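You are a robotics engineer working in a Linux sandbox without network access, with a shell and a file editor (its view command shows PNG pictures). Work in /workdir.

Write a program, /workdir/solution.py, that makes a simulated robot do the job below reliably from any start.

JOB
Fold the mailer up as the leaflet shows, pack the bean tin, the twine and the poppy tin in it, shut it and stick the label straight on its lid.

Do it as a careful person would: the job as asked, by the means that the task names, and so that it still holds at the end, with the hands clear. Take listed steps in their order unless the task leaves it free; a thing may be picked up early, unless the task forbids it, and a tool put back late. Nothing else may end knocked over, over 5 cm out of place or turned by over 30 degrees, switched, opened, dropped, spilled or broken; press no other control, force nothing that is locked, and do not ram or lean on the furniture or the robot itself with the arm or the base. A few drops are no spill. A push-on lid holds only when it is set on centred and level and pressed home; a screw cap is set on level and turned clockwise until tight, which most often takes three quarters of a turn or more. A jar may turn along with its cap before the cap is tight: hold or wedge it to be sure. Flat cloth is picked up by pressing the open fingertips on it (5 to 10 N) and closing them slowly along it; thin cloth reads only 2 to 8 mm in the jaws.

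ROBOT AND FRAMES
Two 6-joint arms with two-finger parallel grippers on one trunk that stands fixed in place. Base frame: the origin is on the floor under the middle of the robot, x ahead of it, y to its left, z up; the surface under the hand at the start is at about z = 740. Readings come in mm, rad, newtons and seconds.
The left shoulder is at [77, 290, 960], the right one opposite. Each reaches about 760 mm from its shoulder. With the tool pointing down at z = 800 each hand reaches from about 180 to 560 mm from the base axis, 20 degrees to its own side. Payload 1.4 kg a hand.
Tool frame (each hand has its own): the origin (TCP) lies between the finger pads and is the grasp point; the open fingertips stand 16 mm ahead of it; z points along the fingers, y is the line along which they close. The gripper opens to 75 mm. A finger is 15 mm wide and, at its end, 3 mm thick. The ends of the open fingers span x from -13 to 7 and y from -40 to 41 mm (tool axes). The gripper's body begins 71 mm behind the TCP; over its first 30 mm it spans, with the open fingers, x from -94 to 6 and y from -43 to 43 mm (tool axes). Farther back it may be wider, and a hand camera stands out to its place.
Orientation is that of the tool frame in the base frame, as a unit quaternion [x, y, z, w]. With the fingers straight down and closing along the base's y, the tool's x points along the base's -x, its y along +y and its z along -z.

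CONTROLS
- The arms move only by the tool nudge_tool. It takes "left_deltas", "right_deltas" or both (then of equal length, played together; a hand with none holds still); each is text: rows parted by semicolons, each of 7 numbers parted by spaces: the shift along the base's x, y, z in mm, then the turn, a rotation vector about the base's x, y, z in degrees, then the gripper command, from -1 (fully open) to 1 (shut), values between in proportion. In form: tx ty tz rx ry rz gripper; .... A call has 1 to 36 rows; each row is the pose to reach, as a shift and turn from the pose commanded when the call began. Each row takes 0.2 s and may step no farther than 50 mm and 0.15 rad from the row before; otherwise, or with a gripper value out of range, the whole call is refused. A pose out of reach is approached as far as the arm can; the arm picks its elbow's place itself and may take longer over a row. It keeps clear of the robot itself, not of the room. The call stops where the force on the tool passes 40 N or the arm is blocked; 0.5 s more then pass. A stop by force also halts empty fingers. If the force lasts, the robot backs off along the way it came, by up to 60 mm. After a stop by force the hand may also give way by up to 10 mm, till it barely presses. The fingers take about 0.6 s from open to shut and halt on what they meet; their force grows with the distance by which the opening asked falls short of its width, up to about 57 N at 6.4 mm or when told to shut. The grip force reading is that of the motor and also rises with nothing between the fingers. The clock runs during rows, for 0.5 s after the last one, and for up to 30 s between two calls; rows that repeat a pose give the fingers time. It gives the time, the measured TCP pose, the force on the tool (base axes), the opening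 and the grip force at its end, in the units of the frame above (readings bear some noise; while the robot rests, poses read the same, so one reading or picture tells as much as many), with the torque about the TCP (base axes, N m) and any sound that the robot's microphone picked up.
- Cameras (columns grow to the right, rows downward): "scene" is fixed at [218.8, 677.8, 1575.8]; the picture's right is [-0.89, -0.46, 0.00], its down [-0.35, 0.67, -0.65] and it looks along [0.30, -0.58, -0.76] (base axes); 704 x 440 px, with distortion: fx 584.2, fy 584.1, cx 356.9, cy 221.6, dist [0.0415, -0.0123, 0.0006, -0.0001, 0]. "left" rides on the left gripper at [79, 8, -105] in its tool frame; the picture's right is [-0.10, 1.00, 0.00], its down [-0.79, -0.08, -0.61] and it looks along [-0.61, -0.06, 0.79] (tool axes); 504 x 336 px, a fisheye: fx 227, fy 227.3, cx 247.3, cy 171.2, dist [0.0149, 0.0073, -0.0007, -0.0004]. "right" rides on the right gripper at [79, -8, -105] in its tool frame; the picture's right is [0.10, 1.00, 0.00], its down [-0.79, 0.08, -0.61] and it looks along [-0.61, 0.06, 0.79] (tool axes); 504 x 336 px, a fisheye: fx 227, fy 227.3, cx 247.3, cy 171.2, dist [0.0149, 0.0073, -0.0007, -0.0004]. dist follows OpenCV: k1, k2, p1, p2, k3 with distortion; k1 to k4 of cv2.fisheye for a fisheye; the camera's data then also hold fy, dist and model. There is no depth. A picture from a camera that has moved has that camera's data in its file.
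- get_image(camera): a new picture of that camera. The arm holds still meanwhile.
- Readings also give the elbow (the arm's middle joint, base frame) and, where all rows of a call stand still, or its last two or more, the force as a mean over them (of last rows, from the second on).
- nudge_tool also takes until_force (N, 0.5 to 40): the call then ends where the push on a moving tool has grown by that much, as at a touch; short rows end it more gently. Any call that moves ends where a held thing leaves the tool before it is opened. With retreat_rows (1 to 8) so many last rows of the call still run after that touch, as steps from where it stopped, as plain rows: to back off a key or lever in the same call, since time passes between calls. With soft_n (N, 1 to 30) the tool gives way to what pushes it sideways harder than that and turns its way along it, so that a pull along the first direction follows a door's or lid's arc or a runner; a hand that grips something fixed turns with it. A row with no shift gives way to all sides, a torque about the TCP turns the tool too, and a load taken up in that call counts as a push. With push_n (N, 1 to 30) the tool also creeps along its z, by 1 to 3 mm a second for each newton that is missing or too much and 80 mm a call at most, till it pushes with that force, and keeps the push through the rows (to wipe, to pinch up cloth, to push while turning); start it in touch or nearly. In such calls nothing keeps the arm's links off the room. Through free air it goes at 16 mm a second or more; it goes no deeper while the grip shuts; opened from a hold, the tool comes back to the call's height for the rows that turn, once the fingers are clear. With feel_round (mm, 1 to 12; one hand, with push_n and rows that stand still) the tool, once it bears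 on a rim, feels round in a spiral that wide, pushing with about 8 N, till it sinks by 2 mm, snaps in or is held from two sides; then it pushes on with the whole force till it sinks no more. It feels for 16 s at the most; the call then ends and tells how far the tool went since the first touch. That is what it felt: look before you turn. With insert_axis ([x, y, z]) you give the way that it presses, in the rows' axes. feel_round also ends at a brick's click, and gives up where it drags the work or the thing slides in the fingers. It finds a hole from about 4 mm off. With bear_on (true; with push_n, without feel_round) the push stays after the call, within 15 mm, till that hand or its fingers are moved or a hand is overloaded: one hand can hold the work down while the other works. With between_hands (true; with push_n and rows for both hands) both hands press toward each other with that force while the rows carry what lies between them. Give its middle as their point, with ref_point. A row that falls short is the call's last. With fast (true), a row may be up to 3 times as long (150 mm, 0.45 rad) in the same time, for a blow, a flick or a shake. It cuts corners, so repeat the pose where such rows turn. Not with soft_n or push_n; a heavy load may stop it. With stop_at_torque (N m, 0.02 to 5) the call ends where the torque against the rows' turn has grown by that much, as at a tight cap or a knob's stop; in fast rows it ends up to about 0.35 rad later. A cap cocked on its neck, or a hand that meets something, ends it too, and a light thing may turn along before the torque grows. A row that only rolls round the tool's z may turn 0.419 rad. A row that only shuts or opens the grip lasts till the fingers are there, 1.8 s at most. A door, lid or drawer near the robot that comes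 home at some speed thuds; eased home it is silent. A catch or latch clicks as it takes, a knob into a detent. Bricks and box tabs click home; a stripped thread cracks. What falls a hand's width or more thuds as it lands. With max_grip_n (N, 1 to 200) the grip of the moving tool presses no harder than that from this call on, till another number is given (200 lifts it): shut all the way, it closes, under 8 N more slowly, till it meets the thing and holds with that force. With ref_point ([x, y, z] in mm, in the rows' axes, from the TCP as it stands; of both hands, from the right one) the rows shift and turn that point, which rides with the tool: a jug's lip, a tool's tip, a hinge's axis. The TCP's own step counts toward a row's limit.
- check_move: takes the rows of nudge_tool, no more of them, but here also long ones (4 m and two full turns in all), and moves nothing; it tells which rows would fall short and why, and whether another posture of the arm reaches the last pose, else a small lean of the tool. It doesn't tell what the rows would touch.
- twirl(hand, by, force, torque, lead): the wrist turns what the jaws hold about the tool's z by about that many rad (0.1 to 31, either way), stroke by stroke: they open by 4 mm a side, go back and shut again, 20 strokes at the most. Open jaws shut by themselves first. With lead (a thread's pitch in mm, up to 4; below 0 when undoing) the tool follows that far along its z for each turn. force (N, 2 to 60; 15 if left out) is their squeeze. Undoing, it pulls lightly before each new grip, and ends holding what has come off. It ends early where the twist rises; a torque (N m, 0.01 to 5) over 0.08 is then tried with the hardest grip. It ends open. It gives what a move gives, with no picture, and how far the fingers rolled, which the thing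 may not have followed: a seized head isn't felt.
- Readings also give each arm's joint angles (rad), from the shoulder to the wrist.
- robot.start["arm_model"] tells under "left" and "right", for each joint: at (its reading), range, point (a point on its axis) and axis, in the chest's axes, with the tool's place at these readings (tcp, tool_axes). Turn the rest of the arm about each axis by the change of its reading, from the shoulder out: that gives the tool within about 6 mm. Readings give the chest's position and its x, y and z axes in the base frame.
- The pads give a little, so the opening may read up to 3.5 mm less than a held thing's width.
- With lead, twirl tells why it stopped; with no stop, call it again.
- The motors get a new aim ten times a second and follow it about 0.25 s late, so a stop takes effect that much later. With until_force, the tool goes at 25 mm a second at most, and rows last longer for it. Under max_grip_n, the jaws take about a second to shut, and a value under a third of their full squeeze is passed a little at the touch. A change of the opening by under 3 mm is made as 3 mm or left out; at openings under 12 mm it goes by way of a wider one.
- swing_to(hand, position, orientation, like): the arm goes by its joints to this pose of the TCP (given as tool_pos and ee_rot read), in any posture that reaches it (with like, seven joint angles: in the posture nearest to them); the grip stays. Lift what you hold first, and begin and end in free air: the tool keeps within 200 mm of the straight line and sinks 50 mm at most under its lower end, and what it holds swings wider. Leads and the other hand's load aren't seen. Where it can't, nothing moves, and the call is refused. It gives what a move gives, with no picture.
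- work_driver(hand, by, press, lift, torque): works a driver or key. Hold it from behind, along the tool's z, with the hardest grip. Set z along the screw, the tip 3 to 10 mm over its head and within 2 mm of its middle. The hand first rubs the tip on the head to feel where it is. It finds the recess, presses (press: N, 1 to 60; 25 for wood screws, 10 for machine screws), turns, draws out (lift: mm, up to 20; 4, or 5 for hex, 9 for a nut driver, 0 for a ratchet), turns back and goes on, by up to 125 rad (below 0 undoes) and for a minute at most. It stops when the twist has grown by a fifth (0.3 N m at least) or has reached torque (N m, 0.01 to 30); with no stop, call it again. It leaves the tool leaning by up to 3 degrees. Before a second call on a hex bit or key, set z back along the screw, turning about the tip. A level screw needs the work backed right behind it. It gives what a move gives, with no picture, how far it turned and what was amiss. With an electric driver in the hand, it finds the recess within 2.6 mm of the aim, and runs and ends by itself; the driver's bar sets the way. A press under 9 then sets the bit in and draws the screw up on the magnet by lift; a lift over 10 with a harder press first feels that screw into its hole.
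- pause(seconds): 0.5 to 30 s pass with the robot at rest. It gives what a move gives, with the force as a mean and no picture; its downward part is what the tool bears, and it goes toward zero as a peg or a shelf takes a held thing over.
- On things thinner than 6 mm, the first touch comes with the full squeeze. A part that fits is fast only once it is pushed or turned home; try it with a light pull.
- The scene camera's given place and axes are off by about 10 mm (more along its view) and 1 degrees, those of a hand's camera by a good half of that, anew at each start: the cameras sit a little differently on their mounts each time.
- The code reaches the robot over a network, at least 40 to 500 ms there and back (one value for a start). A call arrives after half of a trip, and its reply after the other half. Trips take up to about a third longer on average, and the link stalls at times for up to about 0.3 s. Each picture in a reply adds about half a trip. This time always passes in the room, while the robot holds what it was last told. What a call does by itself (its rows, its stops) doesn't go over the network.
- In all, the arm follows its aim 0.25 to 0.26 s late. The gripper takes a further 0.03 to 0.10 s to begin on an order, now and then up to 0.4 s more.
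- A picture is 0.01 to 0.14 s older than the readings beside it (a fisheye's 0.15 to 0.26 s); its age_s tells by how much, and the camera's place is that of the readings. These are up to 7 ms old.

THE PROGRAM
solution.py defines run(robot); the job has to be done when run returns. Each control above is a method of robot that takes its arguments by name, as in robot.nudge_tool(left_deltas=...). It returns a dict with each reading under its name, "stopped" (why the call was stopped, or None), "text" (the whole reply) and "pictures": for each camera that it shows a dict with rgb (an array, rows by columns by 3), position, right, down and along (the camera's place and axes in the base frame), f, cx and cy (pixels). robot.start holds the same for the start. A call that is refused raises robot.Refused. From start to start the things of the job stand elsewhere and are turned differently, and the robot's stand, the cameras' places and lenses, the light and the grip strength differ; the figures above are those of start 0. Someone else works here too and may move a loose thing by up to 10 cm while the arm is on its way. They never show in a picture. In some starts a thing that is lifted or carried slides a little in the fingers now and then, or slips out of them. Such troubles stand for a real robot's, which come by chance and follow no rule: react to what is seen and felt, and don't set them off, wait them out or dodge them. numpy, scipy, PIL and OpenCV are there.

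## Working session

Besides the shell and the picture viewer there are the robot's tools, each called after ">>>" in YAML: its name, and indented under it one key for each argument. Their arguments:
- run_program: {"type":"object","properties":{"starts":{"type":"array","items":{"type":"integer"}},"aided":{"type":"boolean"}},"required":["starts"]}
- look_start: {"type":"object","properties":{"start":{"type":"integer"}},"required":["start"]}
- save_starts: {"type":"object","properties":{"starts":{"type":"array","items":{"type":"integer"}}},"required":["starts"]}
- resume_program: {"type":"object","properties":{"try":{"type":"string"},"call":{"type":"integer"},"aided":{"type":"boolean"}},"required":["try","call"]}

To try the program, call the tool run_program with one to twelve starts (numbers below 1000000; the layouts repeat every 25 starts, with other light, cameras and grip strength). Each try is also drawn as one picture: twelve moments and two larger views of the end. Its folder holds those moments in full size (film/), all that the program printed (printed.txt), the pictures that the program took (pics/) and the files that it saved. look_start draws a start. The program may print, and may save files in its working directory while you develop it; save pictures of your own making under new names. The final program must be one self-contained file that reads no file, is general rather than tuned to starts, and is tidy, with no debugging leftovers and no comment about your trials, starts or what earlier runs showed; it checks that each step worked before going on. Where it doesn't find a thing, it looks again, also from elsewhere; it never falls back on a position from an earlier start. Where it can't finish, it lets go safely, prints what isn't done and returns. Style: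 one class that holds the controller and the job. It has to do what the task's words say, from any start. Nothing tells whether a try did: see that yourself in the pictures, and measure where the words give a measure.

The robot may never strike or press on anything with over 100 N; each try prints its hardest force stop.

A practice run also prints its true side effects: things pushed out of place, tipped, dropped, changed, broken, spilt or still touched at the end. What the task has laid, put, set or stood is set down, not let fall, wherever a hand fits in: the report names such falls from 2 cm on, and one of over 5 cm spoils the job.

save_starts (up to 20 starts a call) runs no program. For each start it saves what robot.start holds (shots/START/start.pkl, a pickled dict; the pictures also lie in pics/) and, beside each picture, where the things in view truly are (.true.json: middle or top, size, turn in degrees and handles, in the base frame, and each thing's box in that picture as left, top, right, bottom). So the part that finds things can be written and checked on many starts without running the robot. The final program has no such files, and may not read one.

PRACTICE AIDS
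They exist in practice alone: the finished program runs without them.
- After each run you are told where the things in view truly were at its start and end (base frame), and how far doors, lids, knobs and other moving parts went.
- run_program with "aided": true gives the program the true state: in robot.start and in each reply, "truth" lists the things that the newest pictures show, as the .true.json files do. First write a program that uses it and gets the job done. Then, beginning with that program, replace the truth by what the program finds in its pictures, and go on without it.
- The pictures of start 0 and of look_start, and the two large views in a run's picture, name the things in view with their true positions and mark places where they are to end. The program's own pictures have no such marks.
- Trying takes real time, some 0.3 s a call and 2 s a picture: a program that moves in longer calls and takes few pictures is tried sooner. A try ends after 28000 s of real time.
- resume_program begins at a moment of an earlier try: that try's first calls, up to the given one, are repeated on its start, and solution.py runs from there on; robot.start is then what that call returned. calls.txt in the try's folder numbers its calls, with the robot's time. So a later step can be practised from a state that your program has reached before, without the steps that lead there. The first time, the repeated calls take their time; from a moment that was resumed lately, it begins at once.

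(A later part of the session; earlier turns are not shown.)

View /workdir/runs/087_start7/film.png

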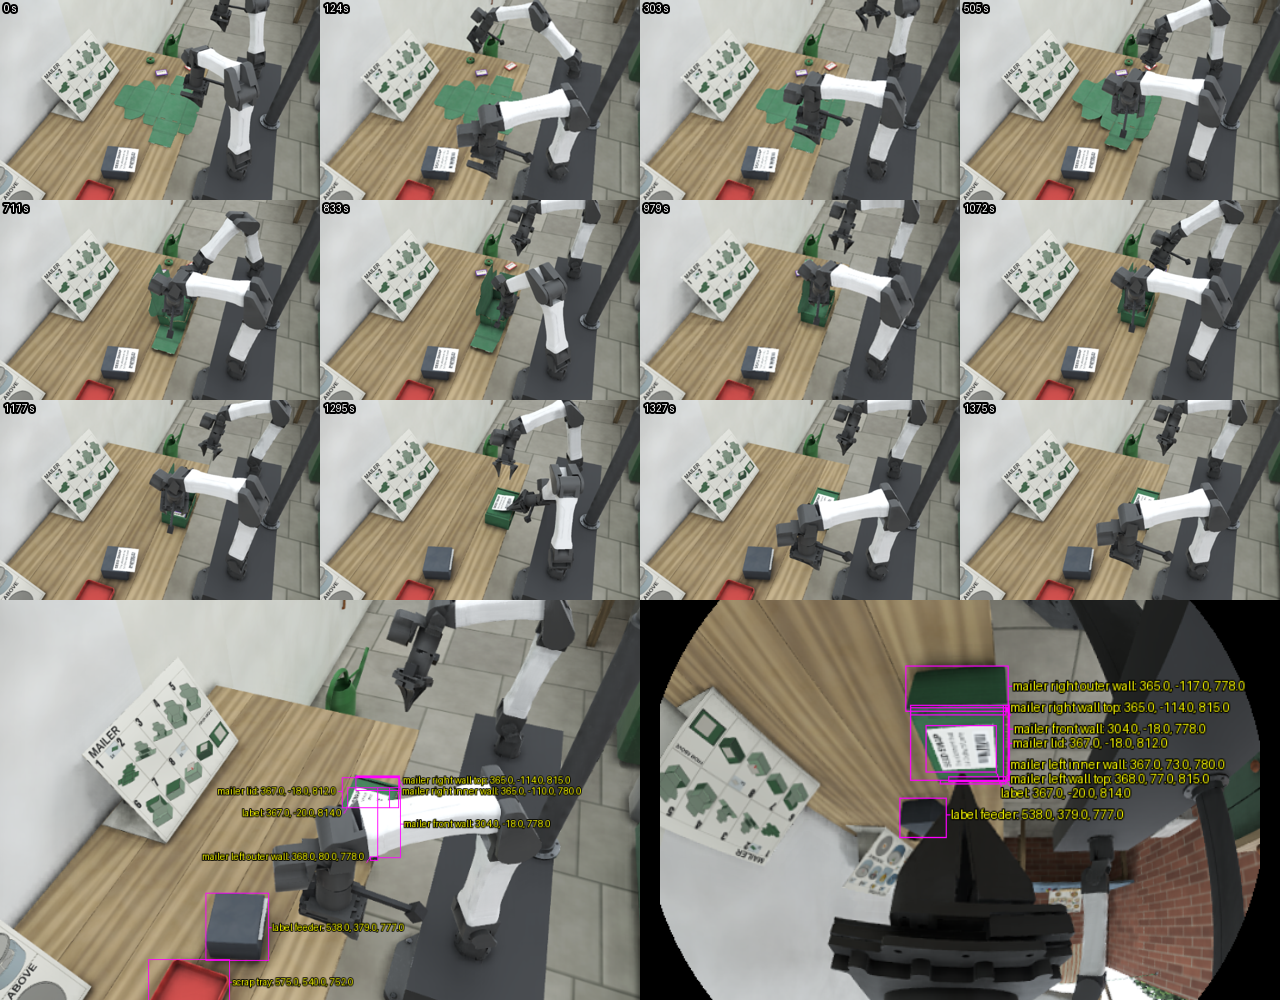

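```bash
cd /workdir; wc -l src/*.py; ls runs | tail -12
```

```text
    62 src/dry.py
   129 src/hooks.py
  2085 src/job.py
    20 src/mkprobe.py
     7 src/off.py
   304 src/p1_math.py
   321 src/p2_vision.py
   276 src/p3_control.py
    52 src/p3a_tables.py
   214 src/p4_see.py
   171 src/p5_goods.py
   412 src/p6_fold.py
   131 src/p7_pack.py
   152 src/p8_label.py
    52 src/p9_end.py
    38 src/redo.py
     2 src/sub.py
    27 src/x1.py
    17 src/x2.py
     4 src/x3.py
    16 src/x4.py
     8 src/x5.py
    14 src/x6.py
  4514 total
080_start5
081_start5
082_start5
083_start2
083_start7
084_start0
085_start0
086_start0
087_start2
087_start3
087_start7
087_start8
```

```bash
cd /workdir; cat src/p6_fold.py
```

```text
    # ------------------------------------------------------------ making room

    def prepare(self):
        """Calibrate, find everything, clear the goods away and bring the blank before the robot."""
        self.survey_table(self.calibrate({'right': 11, 'left': 10}))
        for name in (*GOODS, 'label'):
            self.find(name)
        self.feeder_side = self.footprint('label')[:, 1].min()
        self.work_x = min(392, self.table.near + 112) if self.table.near > 235 else min(375, self.table.far - 328)
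        self.work_y = np.clip(self.feeder_side - 285, -60, 0)
        swept = [np.add(HAND_ROOM, [x, self.work_y]) for x in (self.work_x, 400)]
        for state in np.linspace(self.state, flat_state(self.work_x, self.work_y, 0), 12):
            swept += panel_outlines(state)
        self.park('left')
        self.clear_away(swept)
        self.rise('right', 150)
        self.look('right', LOW_VIEW)
        self.bring(self.work_x, self.work_y, LOW_VIEW)
        self.survey_table(self.calibrate({'right': 12, 'left': 13}))
        self.fly('left', *HIGH_VIEW)

    def plan_drag(self, x, y):
        """Where a fingertip on the card has to start and end; friction under the card decides how it turns."""
        origin, axes = self.site('left')
        flat = self.angle('back') < 8
        centre, spin = np.array([62 if self.angle('back') < 45 else 20, 0, 0]), -wrapped(self.angle('yaw'))
        wanted = np.r_[([x, y, 0] + centre - origin - axes @ centre)[:2], 250 * np.radians(spin)]
        spots = [(along, across, 3) for along in (-40, 0, 40) for across in range(-220, 151, 30) if abs(across) < 165 or self.angle('right inner') < 8]
        spots = spots + [(along, across, 3) for along in (100, 170) for across in (-60, 0)] if flat else [spot for spot in spots if spot[0] < -20]
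        plans = []
        for spot in spots:
            lever = np.cross(UP, yawed(spin / 2) @ axes @ (spot - centre))[:2]
            rate = lever / (lever @ lever + 180 ** 2)
            response = np.vstack([np.eye(2) - np.outer(lever, rate), 250 * rate])
            slide = np.linalg.lstsq(response, wanted, rcond=None)[0]
            start = origin + axes @ spot
            end = start + np.r_[slide + 6 * unit(slide), 0]
            pitch, turn = reaching('right', [start + 60 * UP, end + 60 * UP])
            state, turned = self.state.copy(), np.degrees(rate @ slide)
            state[:2], state[5] = (end + yawed(turned) @ (origin - start))[:2], state[5] + turned
            jam = max(0, np.vstack(panel_outlines(state))[:, 0].max() - self.table.far) if flat else 0
            if min(start[0], end[0]) > max(280, self.table.near + 25):
                plans.append((np.linalg.norm(response @ slide - wanted) + pitch + 3 * jam, len(plans), start, end, turn, state))
        return min(plans)[2:]

    def bring(self, x, y, stance):
        """Slide the unfolded mailer to a place, square to the robot."""
        def there():
            return abs(self.angle('x') - x) < 9 and abs(self.angle('y') - y) < 16 and abs(wrapped(self.angle('yaw'))) < 3.5

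        def drag(_):
            start, end, turn, state = self.plan_drag(x, y)
            spin = state[5] - self.state[5]
            turn = yawed(-spin / 2) @ turn
            self.travel('right', start + 90 * UP, turn, 0)
            self.glide('right', dict(tip=start + 9 * UP, pace=20), dict(tip=start, pace=4))
            self.slide('right', end, yawed(spin) @ turn, 11)
            self.rise('right', 100)
            self.state = state
            self.look('right', stance)

        self.until('the mailer cannot be brought into place', there, drag, 7)

    def carry(self, hand, x, y, yaw, press):
        """Move the mailer along with the hand that is on it."""
        tip, turn = self.arms[hand].goal
        spin = np.clip(wrapped(yaw - self.angle('yaw')), -40, 40)
        goal = np.r_[x, y, self.angle('z')] + yawed(spin) @ (tip - self.state[:3])
        self.glide(hand, dict(load=(0.35 * unit(goal - tip) - UP) * press, rows=2),
                   dict(tip=goal, turn=yawed(spin) @ turn, pace=12), dict(load=-press * UP, rows=2))
        self.expect(dict(x=x, y=y, yaw=self.angle('yaw') + spin))

    # ------------------------------------------------------------ breaking the creases

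    def prise(self, hand, edge, inward, lean, top, length, spare):
        """Turn a flat panel up with one finger outside its free edge and the other pressing on its crease."""
        inward, edge, upright = np.r_[inward, 0.], np.r_[edge, 0.], leaning(lean)
        axis, half = np.cross(UP, inward), FULL_GAP / 2

        def load(angle, arm, force, moment=0):
            push = -force * unit(UP - 0.3 * about(axis, angle) @ upright[:, 2])
            return dict(push=push, twist=np.cross(about(axis, angle) @ inward * arm / 1000, push) + axis * moment)

        def turned(foot, arm, angle, **more):
            """The hand tilted about a point on its closing line, `arm` inward of its middle."""
            return step(foot - about(axis, angle) @ inward * arm, about(axis, angle) @ upright, **more)

        def tilt():
            closing = self.site(hand)[1].T @ self.pose(hand)[1][:, 1]
            return -np.degrees(np.arcsin(closing[2] * np.sign(closing @ inward)))

        def closing_line(arm):
            return self.where(hand) + about(axis, tilt()) @ inward * arm

        overhangs = self.waypoint(hand, edge)['tip'][0] < self.table.near - 4
        foot, arm = (edge + inward * 70, half) if overhangs else (edge - inward * spare, -half)
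        self.fly(hand, turned(foot, arm, -9)['at'] + 70 * UP, about(axis, -9) @ upright, FULL_GAP)
        self.move(hand, turned(foot + 22 * UP, arm, -9), turned(foot + 12 * UP, arm, -9, pace=4))
        foot -= 0.5 * (closing_line(arm) - foot) * [1, 1, 0]
        self.move(hand, turned(foot - 3 * UP, arm, -9, pace=3))
        if overhangs:
            self.anchor(hand, turned=True)
            self.move(hand, step(**load(0, half, 20), rows=2), step(gap=52, rows=2), max_grip_n=14)
        else:
            foot = closing_line(arm) - UP
            foot += inward * ((edge - foot) @ inward + 14)
            self.move(hand, step(**load(0, arm, 4), rows=2))
            for push, press in ((3, 4), (4.5, 3), (5.5, 1.5), (6.5, 0)):
                if (closing_line(arm) - edge) @ inward < 9:
                    self.move(hand, turned(foot, arm, -9, pace=4, push=push * inward - press * UP, twist=load(0, arm, 4)['twist']))
            foot, slope = closing_line(arm), -4.5
            self.anchor(hand, turned=True)
            self.move(hand, step(**load(0, arm, 10), rows=2), turned(foot, arm, slope, **load(0, -15, 20), rows=5))
            for k in range(6):
                slope += np.clip(0.7 * k - 3.3 - tilt(), 0.3, 1.5)
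                self.move(hand, turned(foot + inward * 1.5 * (k + 1), arm, slope, **load(0, min(10 * k, 20), 20), rows=2),
                          step(gap=71.5 - 3.2 * k), max_grip_n=14)
                if self.reading[hand + '_grip_force'] > 9:
                    break
        start, gap = tilt(), self.opening(hand)
        self.anchor(hand, turned=True)
        arm = max(gap, length) - gap / 2
        foot = closing_line(arm)
        self.move(hand, turned(foot, arm, start, **load(start, 0.8 * arm, 20), gap=max(0, gap - 15)),
                  *(turned(foot, arm, angle, **load(angle, arm, 20 - angle / 11, 0.15), rows=2 if angle == 3 else 1)
                    for angle in (3, *np.linspace(8, top, int(top / 5.5)))), wait(2), max_grip_n=12)
        self.move(hand, step(gap=FULL_GAP), max_grip_n=200)
        self.move(hand, step(push=NO_PUSH, rows=2), turned(foot + 22 * UP, arm, top - 8), turned(foot + 110 * UP, arm, 0, pace=25))

    def break_crease(self, hand, crease, edge, inward, lean, top, length):
        def act(attempt):
            self.prise(hand, edge, inward, lean, top, length, (6.5, 9, 4)[attempt % 3])
            self.look(hand, LOW_VIEW, {crease: (-4, 40), **({'base': (0, 28)} if crease == 'back' else {})})

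        self.until(f'the {crease} crease is not broken', lambda: self.angle(crease) > 9, act, 8)

    def break_creases(self):
        """Lift the edges off the table a little, so that a finger can get under them."""
        self.look('right', LOW_VIEW)
        self.break_crease('right', 'front', (-134.3, 40), (1, 0), (0, 24, -90), 46, 73)
        for hand in ('right', 'left'):
            self.fly(OTHER[hand], *HIGH_VIEW)
            self.break_crease(hand, hand + ' inner', (0, STRIP_END), (0, -1), (14, 0, 0), 50, 70.5)
        self.fly('left', *HIGH_VIEW)
        self.break_crease('right', 'back', (131.4, 123), (-1, 0), (0, -5, -90), 62, 70)
        self.bring(np.clip(self.angle('x'), 372, 390), self.work_y, LOW_VIEW)

    # ------------------------------------------------------------ front and back walls

    def behind_back_wall(self, angle, radius, off, lean, push=1., slide=0., y=62):
        """The step that puts the fingertips behind the back wall or the lid, this far from the bottom crease."""
        turn, shift = panel('back', back=angle)
        return step(turn @ [WALL_X + radius, y, -off] + shift, lean, push=turn @ [-slide, 0, push], pace=20)

    def reach_behind_lid(self, hand):
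        """Bring the fingertips behind the tuck flap; gives the angle at which they stand."""
        if self.angle('back') < 50:
            self.fly(hand, (200, 250, 150), (25, 45, 0), 0)
            self.move(hand, step((262, 135, 62), (30, 62, 0), pace=25), step((270, 110, 42), (30, 65, 0)), step((274, 62, 38)))
            return 0
        self.fly(hand, (30, 230, 220), (15, 45, 0), 0)
        self.move(hand, self.behind_back_wall(50, 215, 25, (20, 55, 10), 0, y=150),
                  self.behind_back_wall(50, 215, 25, (20, 66, 10), 0))
        return 50

    def fold_back_wall(self, attempt):
        """Card springs back by half, so the wall is pressed nearly flat on the base."""
        hand, behind = 'right', self.behind_back_wall
        start = self.reach_behind_lid(hand)
        self.move(hand, *(one for angle, off, lean in BACK_SWEEP if angle > start for one in (behind(angle, 215, off, lean), wait(2))))
        self.move(hand, *(one for values in BACK_PRESS for one in (behind(*values), wait(3))))
        self.move(hand, behind(*BACK_PRESS[-1][:4], BACK_PRESS[-1][4] + 2 * attempt), wait(5 + 5 * attempt))
        self.move(hand, *(behind(*values) for values in BACK_RELEASE), step((120, 170, 260), (15, 45, 0), pace=25))
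        self.expect({'back': 86, 'base': 0, 'left back_ear': -20, 'right back_ear': -20})
        self.look(hand, HIGH_VIEW, {'back': (0, 100), 'lid': (-10, 30)})

    def fold_front_wall(self, attempt):
        """Hook the wall with one finger and fold it well past upright."""
        hand, y, lean = 'right', 15, (np.interp(self.angle('x'), [345, 360], [4, 12]), 28, -82)

        def hooked(angle, share=1.):
            gap = np.interp(angle, [30, 75], [FULL_GAP, 42])
            at = (on_panel('front', [-134.3, y, 0], front=angle) + [4, 0, -17] if angle < 80
                  else on_panel('front', [-119, y, -1.5], front=angle))
            push = (panel('front', front=angle)[0][:, 2] * np.interp(angle, [100, 140], [2.2, 3.2 + attempt])
                    + [np.interp(angle, [40, 80], [1.5, 0]), 0, 0])
            return step(at, (np.interp(angle, [75, 115], [lean[0], 22]), *lean[1:]), gap=gap, finger=-gap / 2, push=share * push)

        start = self.angle('front') if self.angle('front') > 40 else 0
        self.fly(hand, (-90, 150, 200), (10, 20, -70), FULL_GAP)
        if start:
            self.fly(hand, (-135, y, 110), lean, finger=-37.5)
            self.move(hand, step((-135, y, 45), finger=-37.5))
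        else:
            self.fly(hand, (-145, y, 70), lean, finger=-37.5)
            self.move(hand, step((-145, y, 15), finger=-37.5), step((-145, y, 5), finger=-37.5, pace=4), wait(2),
                      step((-128, y, 5), finger=-37.5, push=(2.5, 0, 0), rows=4), wait(2))
        self.move(hand, *(one for angle in (30, 45, 60, 75, 95, 115, 130) if angle > start - 15
                          for one in (hooked(angle), wait(3))), wait(10))
        self.move(hand, *(hooked(angle, 0) for angle in (115, 100, 85)), step((-112, y, 55), lean, gap=60, finger=-30),
                  step((-115, y, 110), finger=-30, pace=20))
        self.fly(hand, (-90, 150, 200), (10, 20, -70))
        self.expect({'front': 66})
        self.look(hand, HIGH_VIEW, {'front': (0, 100)})

    def raise_front_wall(self):
        """The other hand holds the base in line with the push; anywhere else the mailer would turn about it."""
        self.hold_down('left', (32, 20), (-18, 24, -90), 14, 0, 85)
        self.expect({'base': 0})
        self.look('right', HIGH_VIEW, {'back': (0, 40)})
        self.until('the front wall does not stand', lambda: self.angle('front') > 54, self.fold_front_wall)
        self.rise('left', 150)

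    def raise_back_wall(self):
        """The other hand holds the end of the side strip, where the lid passes clear of it."""
        self.fly('left', (-30, 215, 150), (10, 15, 0), 52)
        self.hold_down('left', (-6, 198), (8, 12, 0), 18, 52, 100)
        self.expect({'left inner': 0})
        self.look('right', HIGH_VIEW, {'back': (0, 40)})
        self.until('the back wall does not stand', lambda: self.angle('back') > 81, self.fold_back_wall)
        self.rise('left', 100)
        self.expect({'left inner': 13})
        self.fly('left', *HIGH_VIEW)

    def hold_front_wall(self, hand, y=None):
        """Hold the mailer by its front wall, and that wall upright, at a place where the other arm reaches all round."""
        x, y = 388, self.work_y if y is None else y

        def there():
            return abs(self.angle('x') - x) < 12 and abs(self.angle('y') - y) < 20 and abs(wrapped(self.angle('yaw'))) < 4

        def carry(_):
            self.carry(hand, x, y, 0, 3)
            self.bear_down(hand, 12)
            self.look(OTHER[hand])

        if self.holder == hand:
            return
        self.release_front_wall()
        self.holder, top = hand, on_panel('front', [-128, 55, 0], front=self.angle('front'))[0]
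        self.fly(hand, (-70, 190, 170), (0, 15, -80), 50)
        self.fly(hand, (top, 55, 115), (0, 20, -90))
        self.move(hand, step((top, 55, 52), pace=12), step((-WALL_X, 55, 48), pace=5, gap=0), wait(4), max_grip_n=40)
        self.anchor(hand)
        self.bear_down(hand, 12)
        self.expect({'front': 90})
        self.look(OTHER[hand], HIGH_VIEW, {'front': (50, 100)})
        self.until('the mailer cannot be slid into place', there, carry)

    def release_front_wall(self, unsure=None):
        hand, self.holder = self.holder, None
        if hand:
            self.move(hand, step(push=NO_PUSH, rows=2), step(gap=55, rows=4), max_grip_n=200)
            self.rise(hand, 125)
            self.look(hand, HIGH_VIEW, {'front': (50, 100), **(unsure or {})})

    # ------------------------------------------------------------ ears

    def fold_ear(self, hand, wall):
        """Sweep an ear round, low down, till it nearly lies on its wall."""
        ear, sign, stand = wall + '_ear', 1 if wall == 'back' else -1, self.angle(wall)
        first = self.angle(f'{hand} {ear}') if self.angle(f'{hand} {ear}') > 10 else min(-8, self.angle(f'{hand} {ear}'))
        path = [(first, *EAR_SWEEP[wall][0][1:]), *(one for one in EAR_SWEEP[wall] if one[0] > first)]

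        def against(angle, off, lean, push=1.8):
            give = np.interp(angle, [90, 150], [0, 10]) if wall == 'back' and push else 0
            turn, shift = panel(ear, **{wall: max(stand - give, min(stand, 62)), ear: angle})
            radius = WALL_X + np.interp(angle, [30, 120], [16, 26])
            return step(turn @ [sign * radius, 132, -off] + shift, lean, push=turn[:, 2] * push)

        start = against(min(first, 0), path[0][1] + (20 if wall == 'back' else 12), None)['at']
        self.fly(hand, (-30, 220, 170), (10, 20, 0), 0)
        self.fly(hand, start + [0, 70, 50], path[0][2])
        self.move(hand, step(start + [0, 45, 5], pace=15), step(start), wait(2))
        self.move(hand, *(one for values in path for one in (against(*values), wait(3))), wait(8))
        out = against(75, 16, None)['at']
        self.move(hand, *(against(*values, 0) for values in EAR_SWEEP[wall][-2:2:-1]), step(out),
                  step(out - 80 * leaning(EAR_SWEEP[wall][3][2])[:, 2], pace=20),
                  step((-30, 200, 170), (10, 20, EAR_SWEEP[wall][3][2][2]), pace=30))
        self.expect({f'{hand} {ear}': 88})
        self.look(hand, HIGH_VIEW, {f'{hand} {ear}': (-30, 110), wall: (55, 100)})

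    def fold_ears(self):
        def act(hand, wall):
            self.hold_front_wall(OTHER[hand])
            self.fold_ear(hand, wall)

        for hand in ('left', 'right'):
            for wall in ('front', 'back'):
                self.until(f'the {hand} {wall} ear is not in', lambda: self.angle(f'{hand} {wall}_ear') > 55, lambda _: act(hand, wall))

    def square_back_wall(self, hand):
        """Nudge the back wall upright; a side wall only rolls over ears that stand square."""
        def nudge(attempt):
            behind = self.behind_back_wall
            self.reach_behind_lid(hand)
            self.move(hand, *(behind(angle, 215, off, lean, 1 + attempt / 2) for angle, off, lean in BACK_SWEEP[2:5]), wait(3))
            self.move(hand, behind(80, 215, 16, (10, 62, 10), 0), behind(65, 215, 20, (15, 65, 15), 0),
                      behind(65, 239, 20, (15, 50, 10), 0, y=150))
            self.look(hand, HIGH_VIEW, {'back': (60, 100), 'lid': (-10, 30)})

        self.until('the back wall leans out', lambda: self.angle('back') > 84, nudge)

    # ------------------------------------------------------------ side walls

    def raise_strip(self, hand):
        """Hook the strip by its end and swing it up, which sets the side wall's bottom crease."""
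        def swung(angle, lean=None, push=0.):
            return step(on_panel('outer', [ROLL_X, 233, 0], outer=angle), lean, pace=10 if push else 20,
                        push=panel('outer', outer=angle)[0][:, 2] * push - [0, bool(push) and angle < 30, 0])

        self.fly(hand, (-30, 220, 170), (10, 20, 0), 0)
        self.fly(hand, (ROLL_X, 262, 60), (5, 35, 0))
        self.move(hand, step((ROLL_X, 260, 15)), step((ROLL_X, 258, 3), pace=4), step((ROLL_X, 240, 3), push=(0, -2, 0), rows=4))
        self.move(hand, *(swung(angle, (5 + angle / 9, 35 - angle / 9, 0), 0.8) for angle in (8, 20, 35, 50, 65, 80, 95, 110)), wait(3))
        self.move(hand, *(swung(angle) for angle in (90, 70, 50)), step((ROLL_X, 230, 90), (10, 55, 0), pace=20))
        self.expect({hand + ' outer': 44, hand + ' inner': 19})

    def roll_strip(self, hand):
        """Iron the strip over the ears with the pad of the outer finger, top crease first."""
        def ironing(outer, top, inner, radius, lean, gap, push, drag=0.5, off=2):
            turn, shift = panel('inner', outer=outer, top=top, inner=inner)
            return step(turn @ [ROLL_X, INNER_Y + radius, -off] + shift, (np.interp(lean, [25, 55], [20, 12]), lean, 0),
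                        gap=gap, finger=-gap / 2, push=push * (turn[:, 2] + drag * turn[:, 1]))

        self.fly(hand, (ROLL_X, 230, 90), (10, 55, 0))
        self.move(hand, ironing(43, 1, 25, 15, 55, 10, 0, off=25))
        self.move(hand, *(one for values in ROLL_PATH for one in (ironing(*values), wait(3))))

    def seat_strip(self, hand):
        """Squeeze the rolled wall and pull its inner side down; True once the tabs have clicked into the base.

        Tabs that stand on the base jam there, so the hand tilts as it squeezes and lifts the inner side over it.
        """
        self.clicks = 0
        for _ in range(7):
            self.move(hand, step((ROLL_X, 95.5, 32), (20, 3, 0), push=(0, 0, -2), rows=3), step(gap=0, rows=3), max_grip_n=14)
            if self.opening(hand) > 12:
                self.move(hand, step((ROLL_X, 96, 34), (20, 13, 0), push=NO_PUSH, rows=6), wait(2), max_grip_n=35)
            if self.opening(hand) < 15:
                for one, grip in ((step((ROLL_X, 95.5, 28), (20, 0, 0), push=(0, 0, -20), rows=8), 14), (wait(5), 200), (wait(5), 12)):
                    if self.clicks < 2:
                        self.move(hand, one, max_grip_n=grip)
            self.move(hand, step(push=NO_PUSH, rows=2), step(gap=30, rows=3), max_grip_n=200)
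            if self.clicks:
                break
        self.move(hand, step((ROLL_X - 10, 95.5, 120), pace=20))
        return self.clicks > 0

    def press_ridge(self, hand):
        """Draw a bent strip upright by its ridge and press that down on the ears, which sets the top crease."""
        def on_ridge(outer, top, inward, down, off=1.5):
            return step(on_panel('top', [ROLL_X, INNER_Y, 0], outer=outer, top=top) + [0, 1, off], RIDGE_LEAN,
                        push=(0, -inward, -down), rows=2)

        start = self.angle(hand + ' outer')
        self.fly(hand, on_ridge(start, 38, 0, 0, 70)['at'], RIDGE_LEAN, 0)
        self.move(hand, on_ridge(start, 38, 0, 0, 14), on_ridge(start, 38, 1.5, 2), wait(2))
        self.move(hand, *(one for outer in (60, 70, 80, 90) if outer > start for one in (on_ridge(outer, 42, 3, 3), wait(2))))
        self.move(hand, on_ridge(90, 60, 4, 10), on_ridge(90, 88, 4, 20), wait(8))
        self.move(hand, on_ridge(90, 70, 2, 3), *(on_ridge(outer, 52, 0, 1) for outer in (78, 66, 55)), on_ridge(55, 52, 0, 0, 70))

    def straddle_strip(self, hand):
        """Push a bent strip upright with one finger and close the other on its inner side."""
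        def astride(outer, radius, lean, gap, push, off=1.5):
            turn, shift = panel('outer', outer=outer)
            return step(turn @ [ROLL_X, WALL_Y + radius, -off] + shift, (15, lean, 0), gap=gap, finger=gap / 2, push=push * turn[:, 2])

        self.fly(hand, (ROLL_X, 175, 75), (15, 55, 0), FULL_GAP, FULL_GAP / 2)
        self.move(hand, astride(50, 58, 55, FULL_GAP, 0, 22))
        self.move(hand, *(one for values in STRADDLE_PATH for one in (astride(*values), wait(3))))

    def roll_wall(self, hand):
        def bend():
            return self.angle(hand + ' top') + self.angle(hand + ' inner')

        def look():
            self.look(hand, HIGH_VIEW, {hand + ' outer': (0, 92), hand + ' inner': (0, 110), 'back': (60, 100)})

        def lift(_):
            self.raise_strip(hand)
            look()

        def act(_):
            self.until(f'the {hand} strip does not rise', lambda: self.angle(hand + ' outer') > 30, lift)
            self.square_back_wall(hand)
            self.fly(hand, (-30, 220, 170), (10, 20, 0), 0)
            if bend() < 60:
                self.roll_strip(hand)
            else:
                self.press_ridge(hand)
                self.straddle_strip(hand)
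            if self.seat_strip(hand):
                self.locked = {**self.locked, **{f'{hand} {crease}': angle for crease, angle in ROLLED.items()}}
                self.locked.update(front=90, back=89.5)
                self.expect(self.locked)
            else:
                self.expect({hand + ' outer': 51, hand + ' top': 40, hand + ' inner': 70})
                look()

        self.until(f'the {hand} wall is not rolled', lambda: hand + ' outer' in self.locked, act, 4)
        self.fly(hand, *HIGH_VIEW)

    def roll_right_wall(self):
        self.hold_front_wall('left')
        self.roll_wall('right')

    def roll_left_wall(self):
        self.hold_front_wall('right', min(self.work_y, self.feeder_side - 360))
        self.roll_wall('left')
        self.carry('right', 390, -35, 0, 3)
        self.release_front_wall()
```

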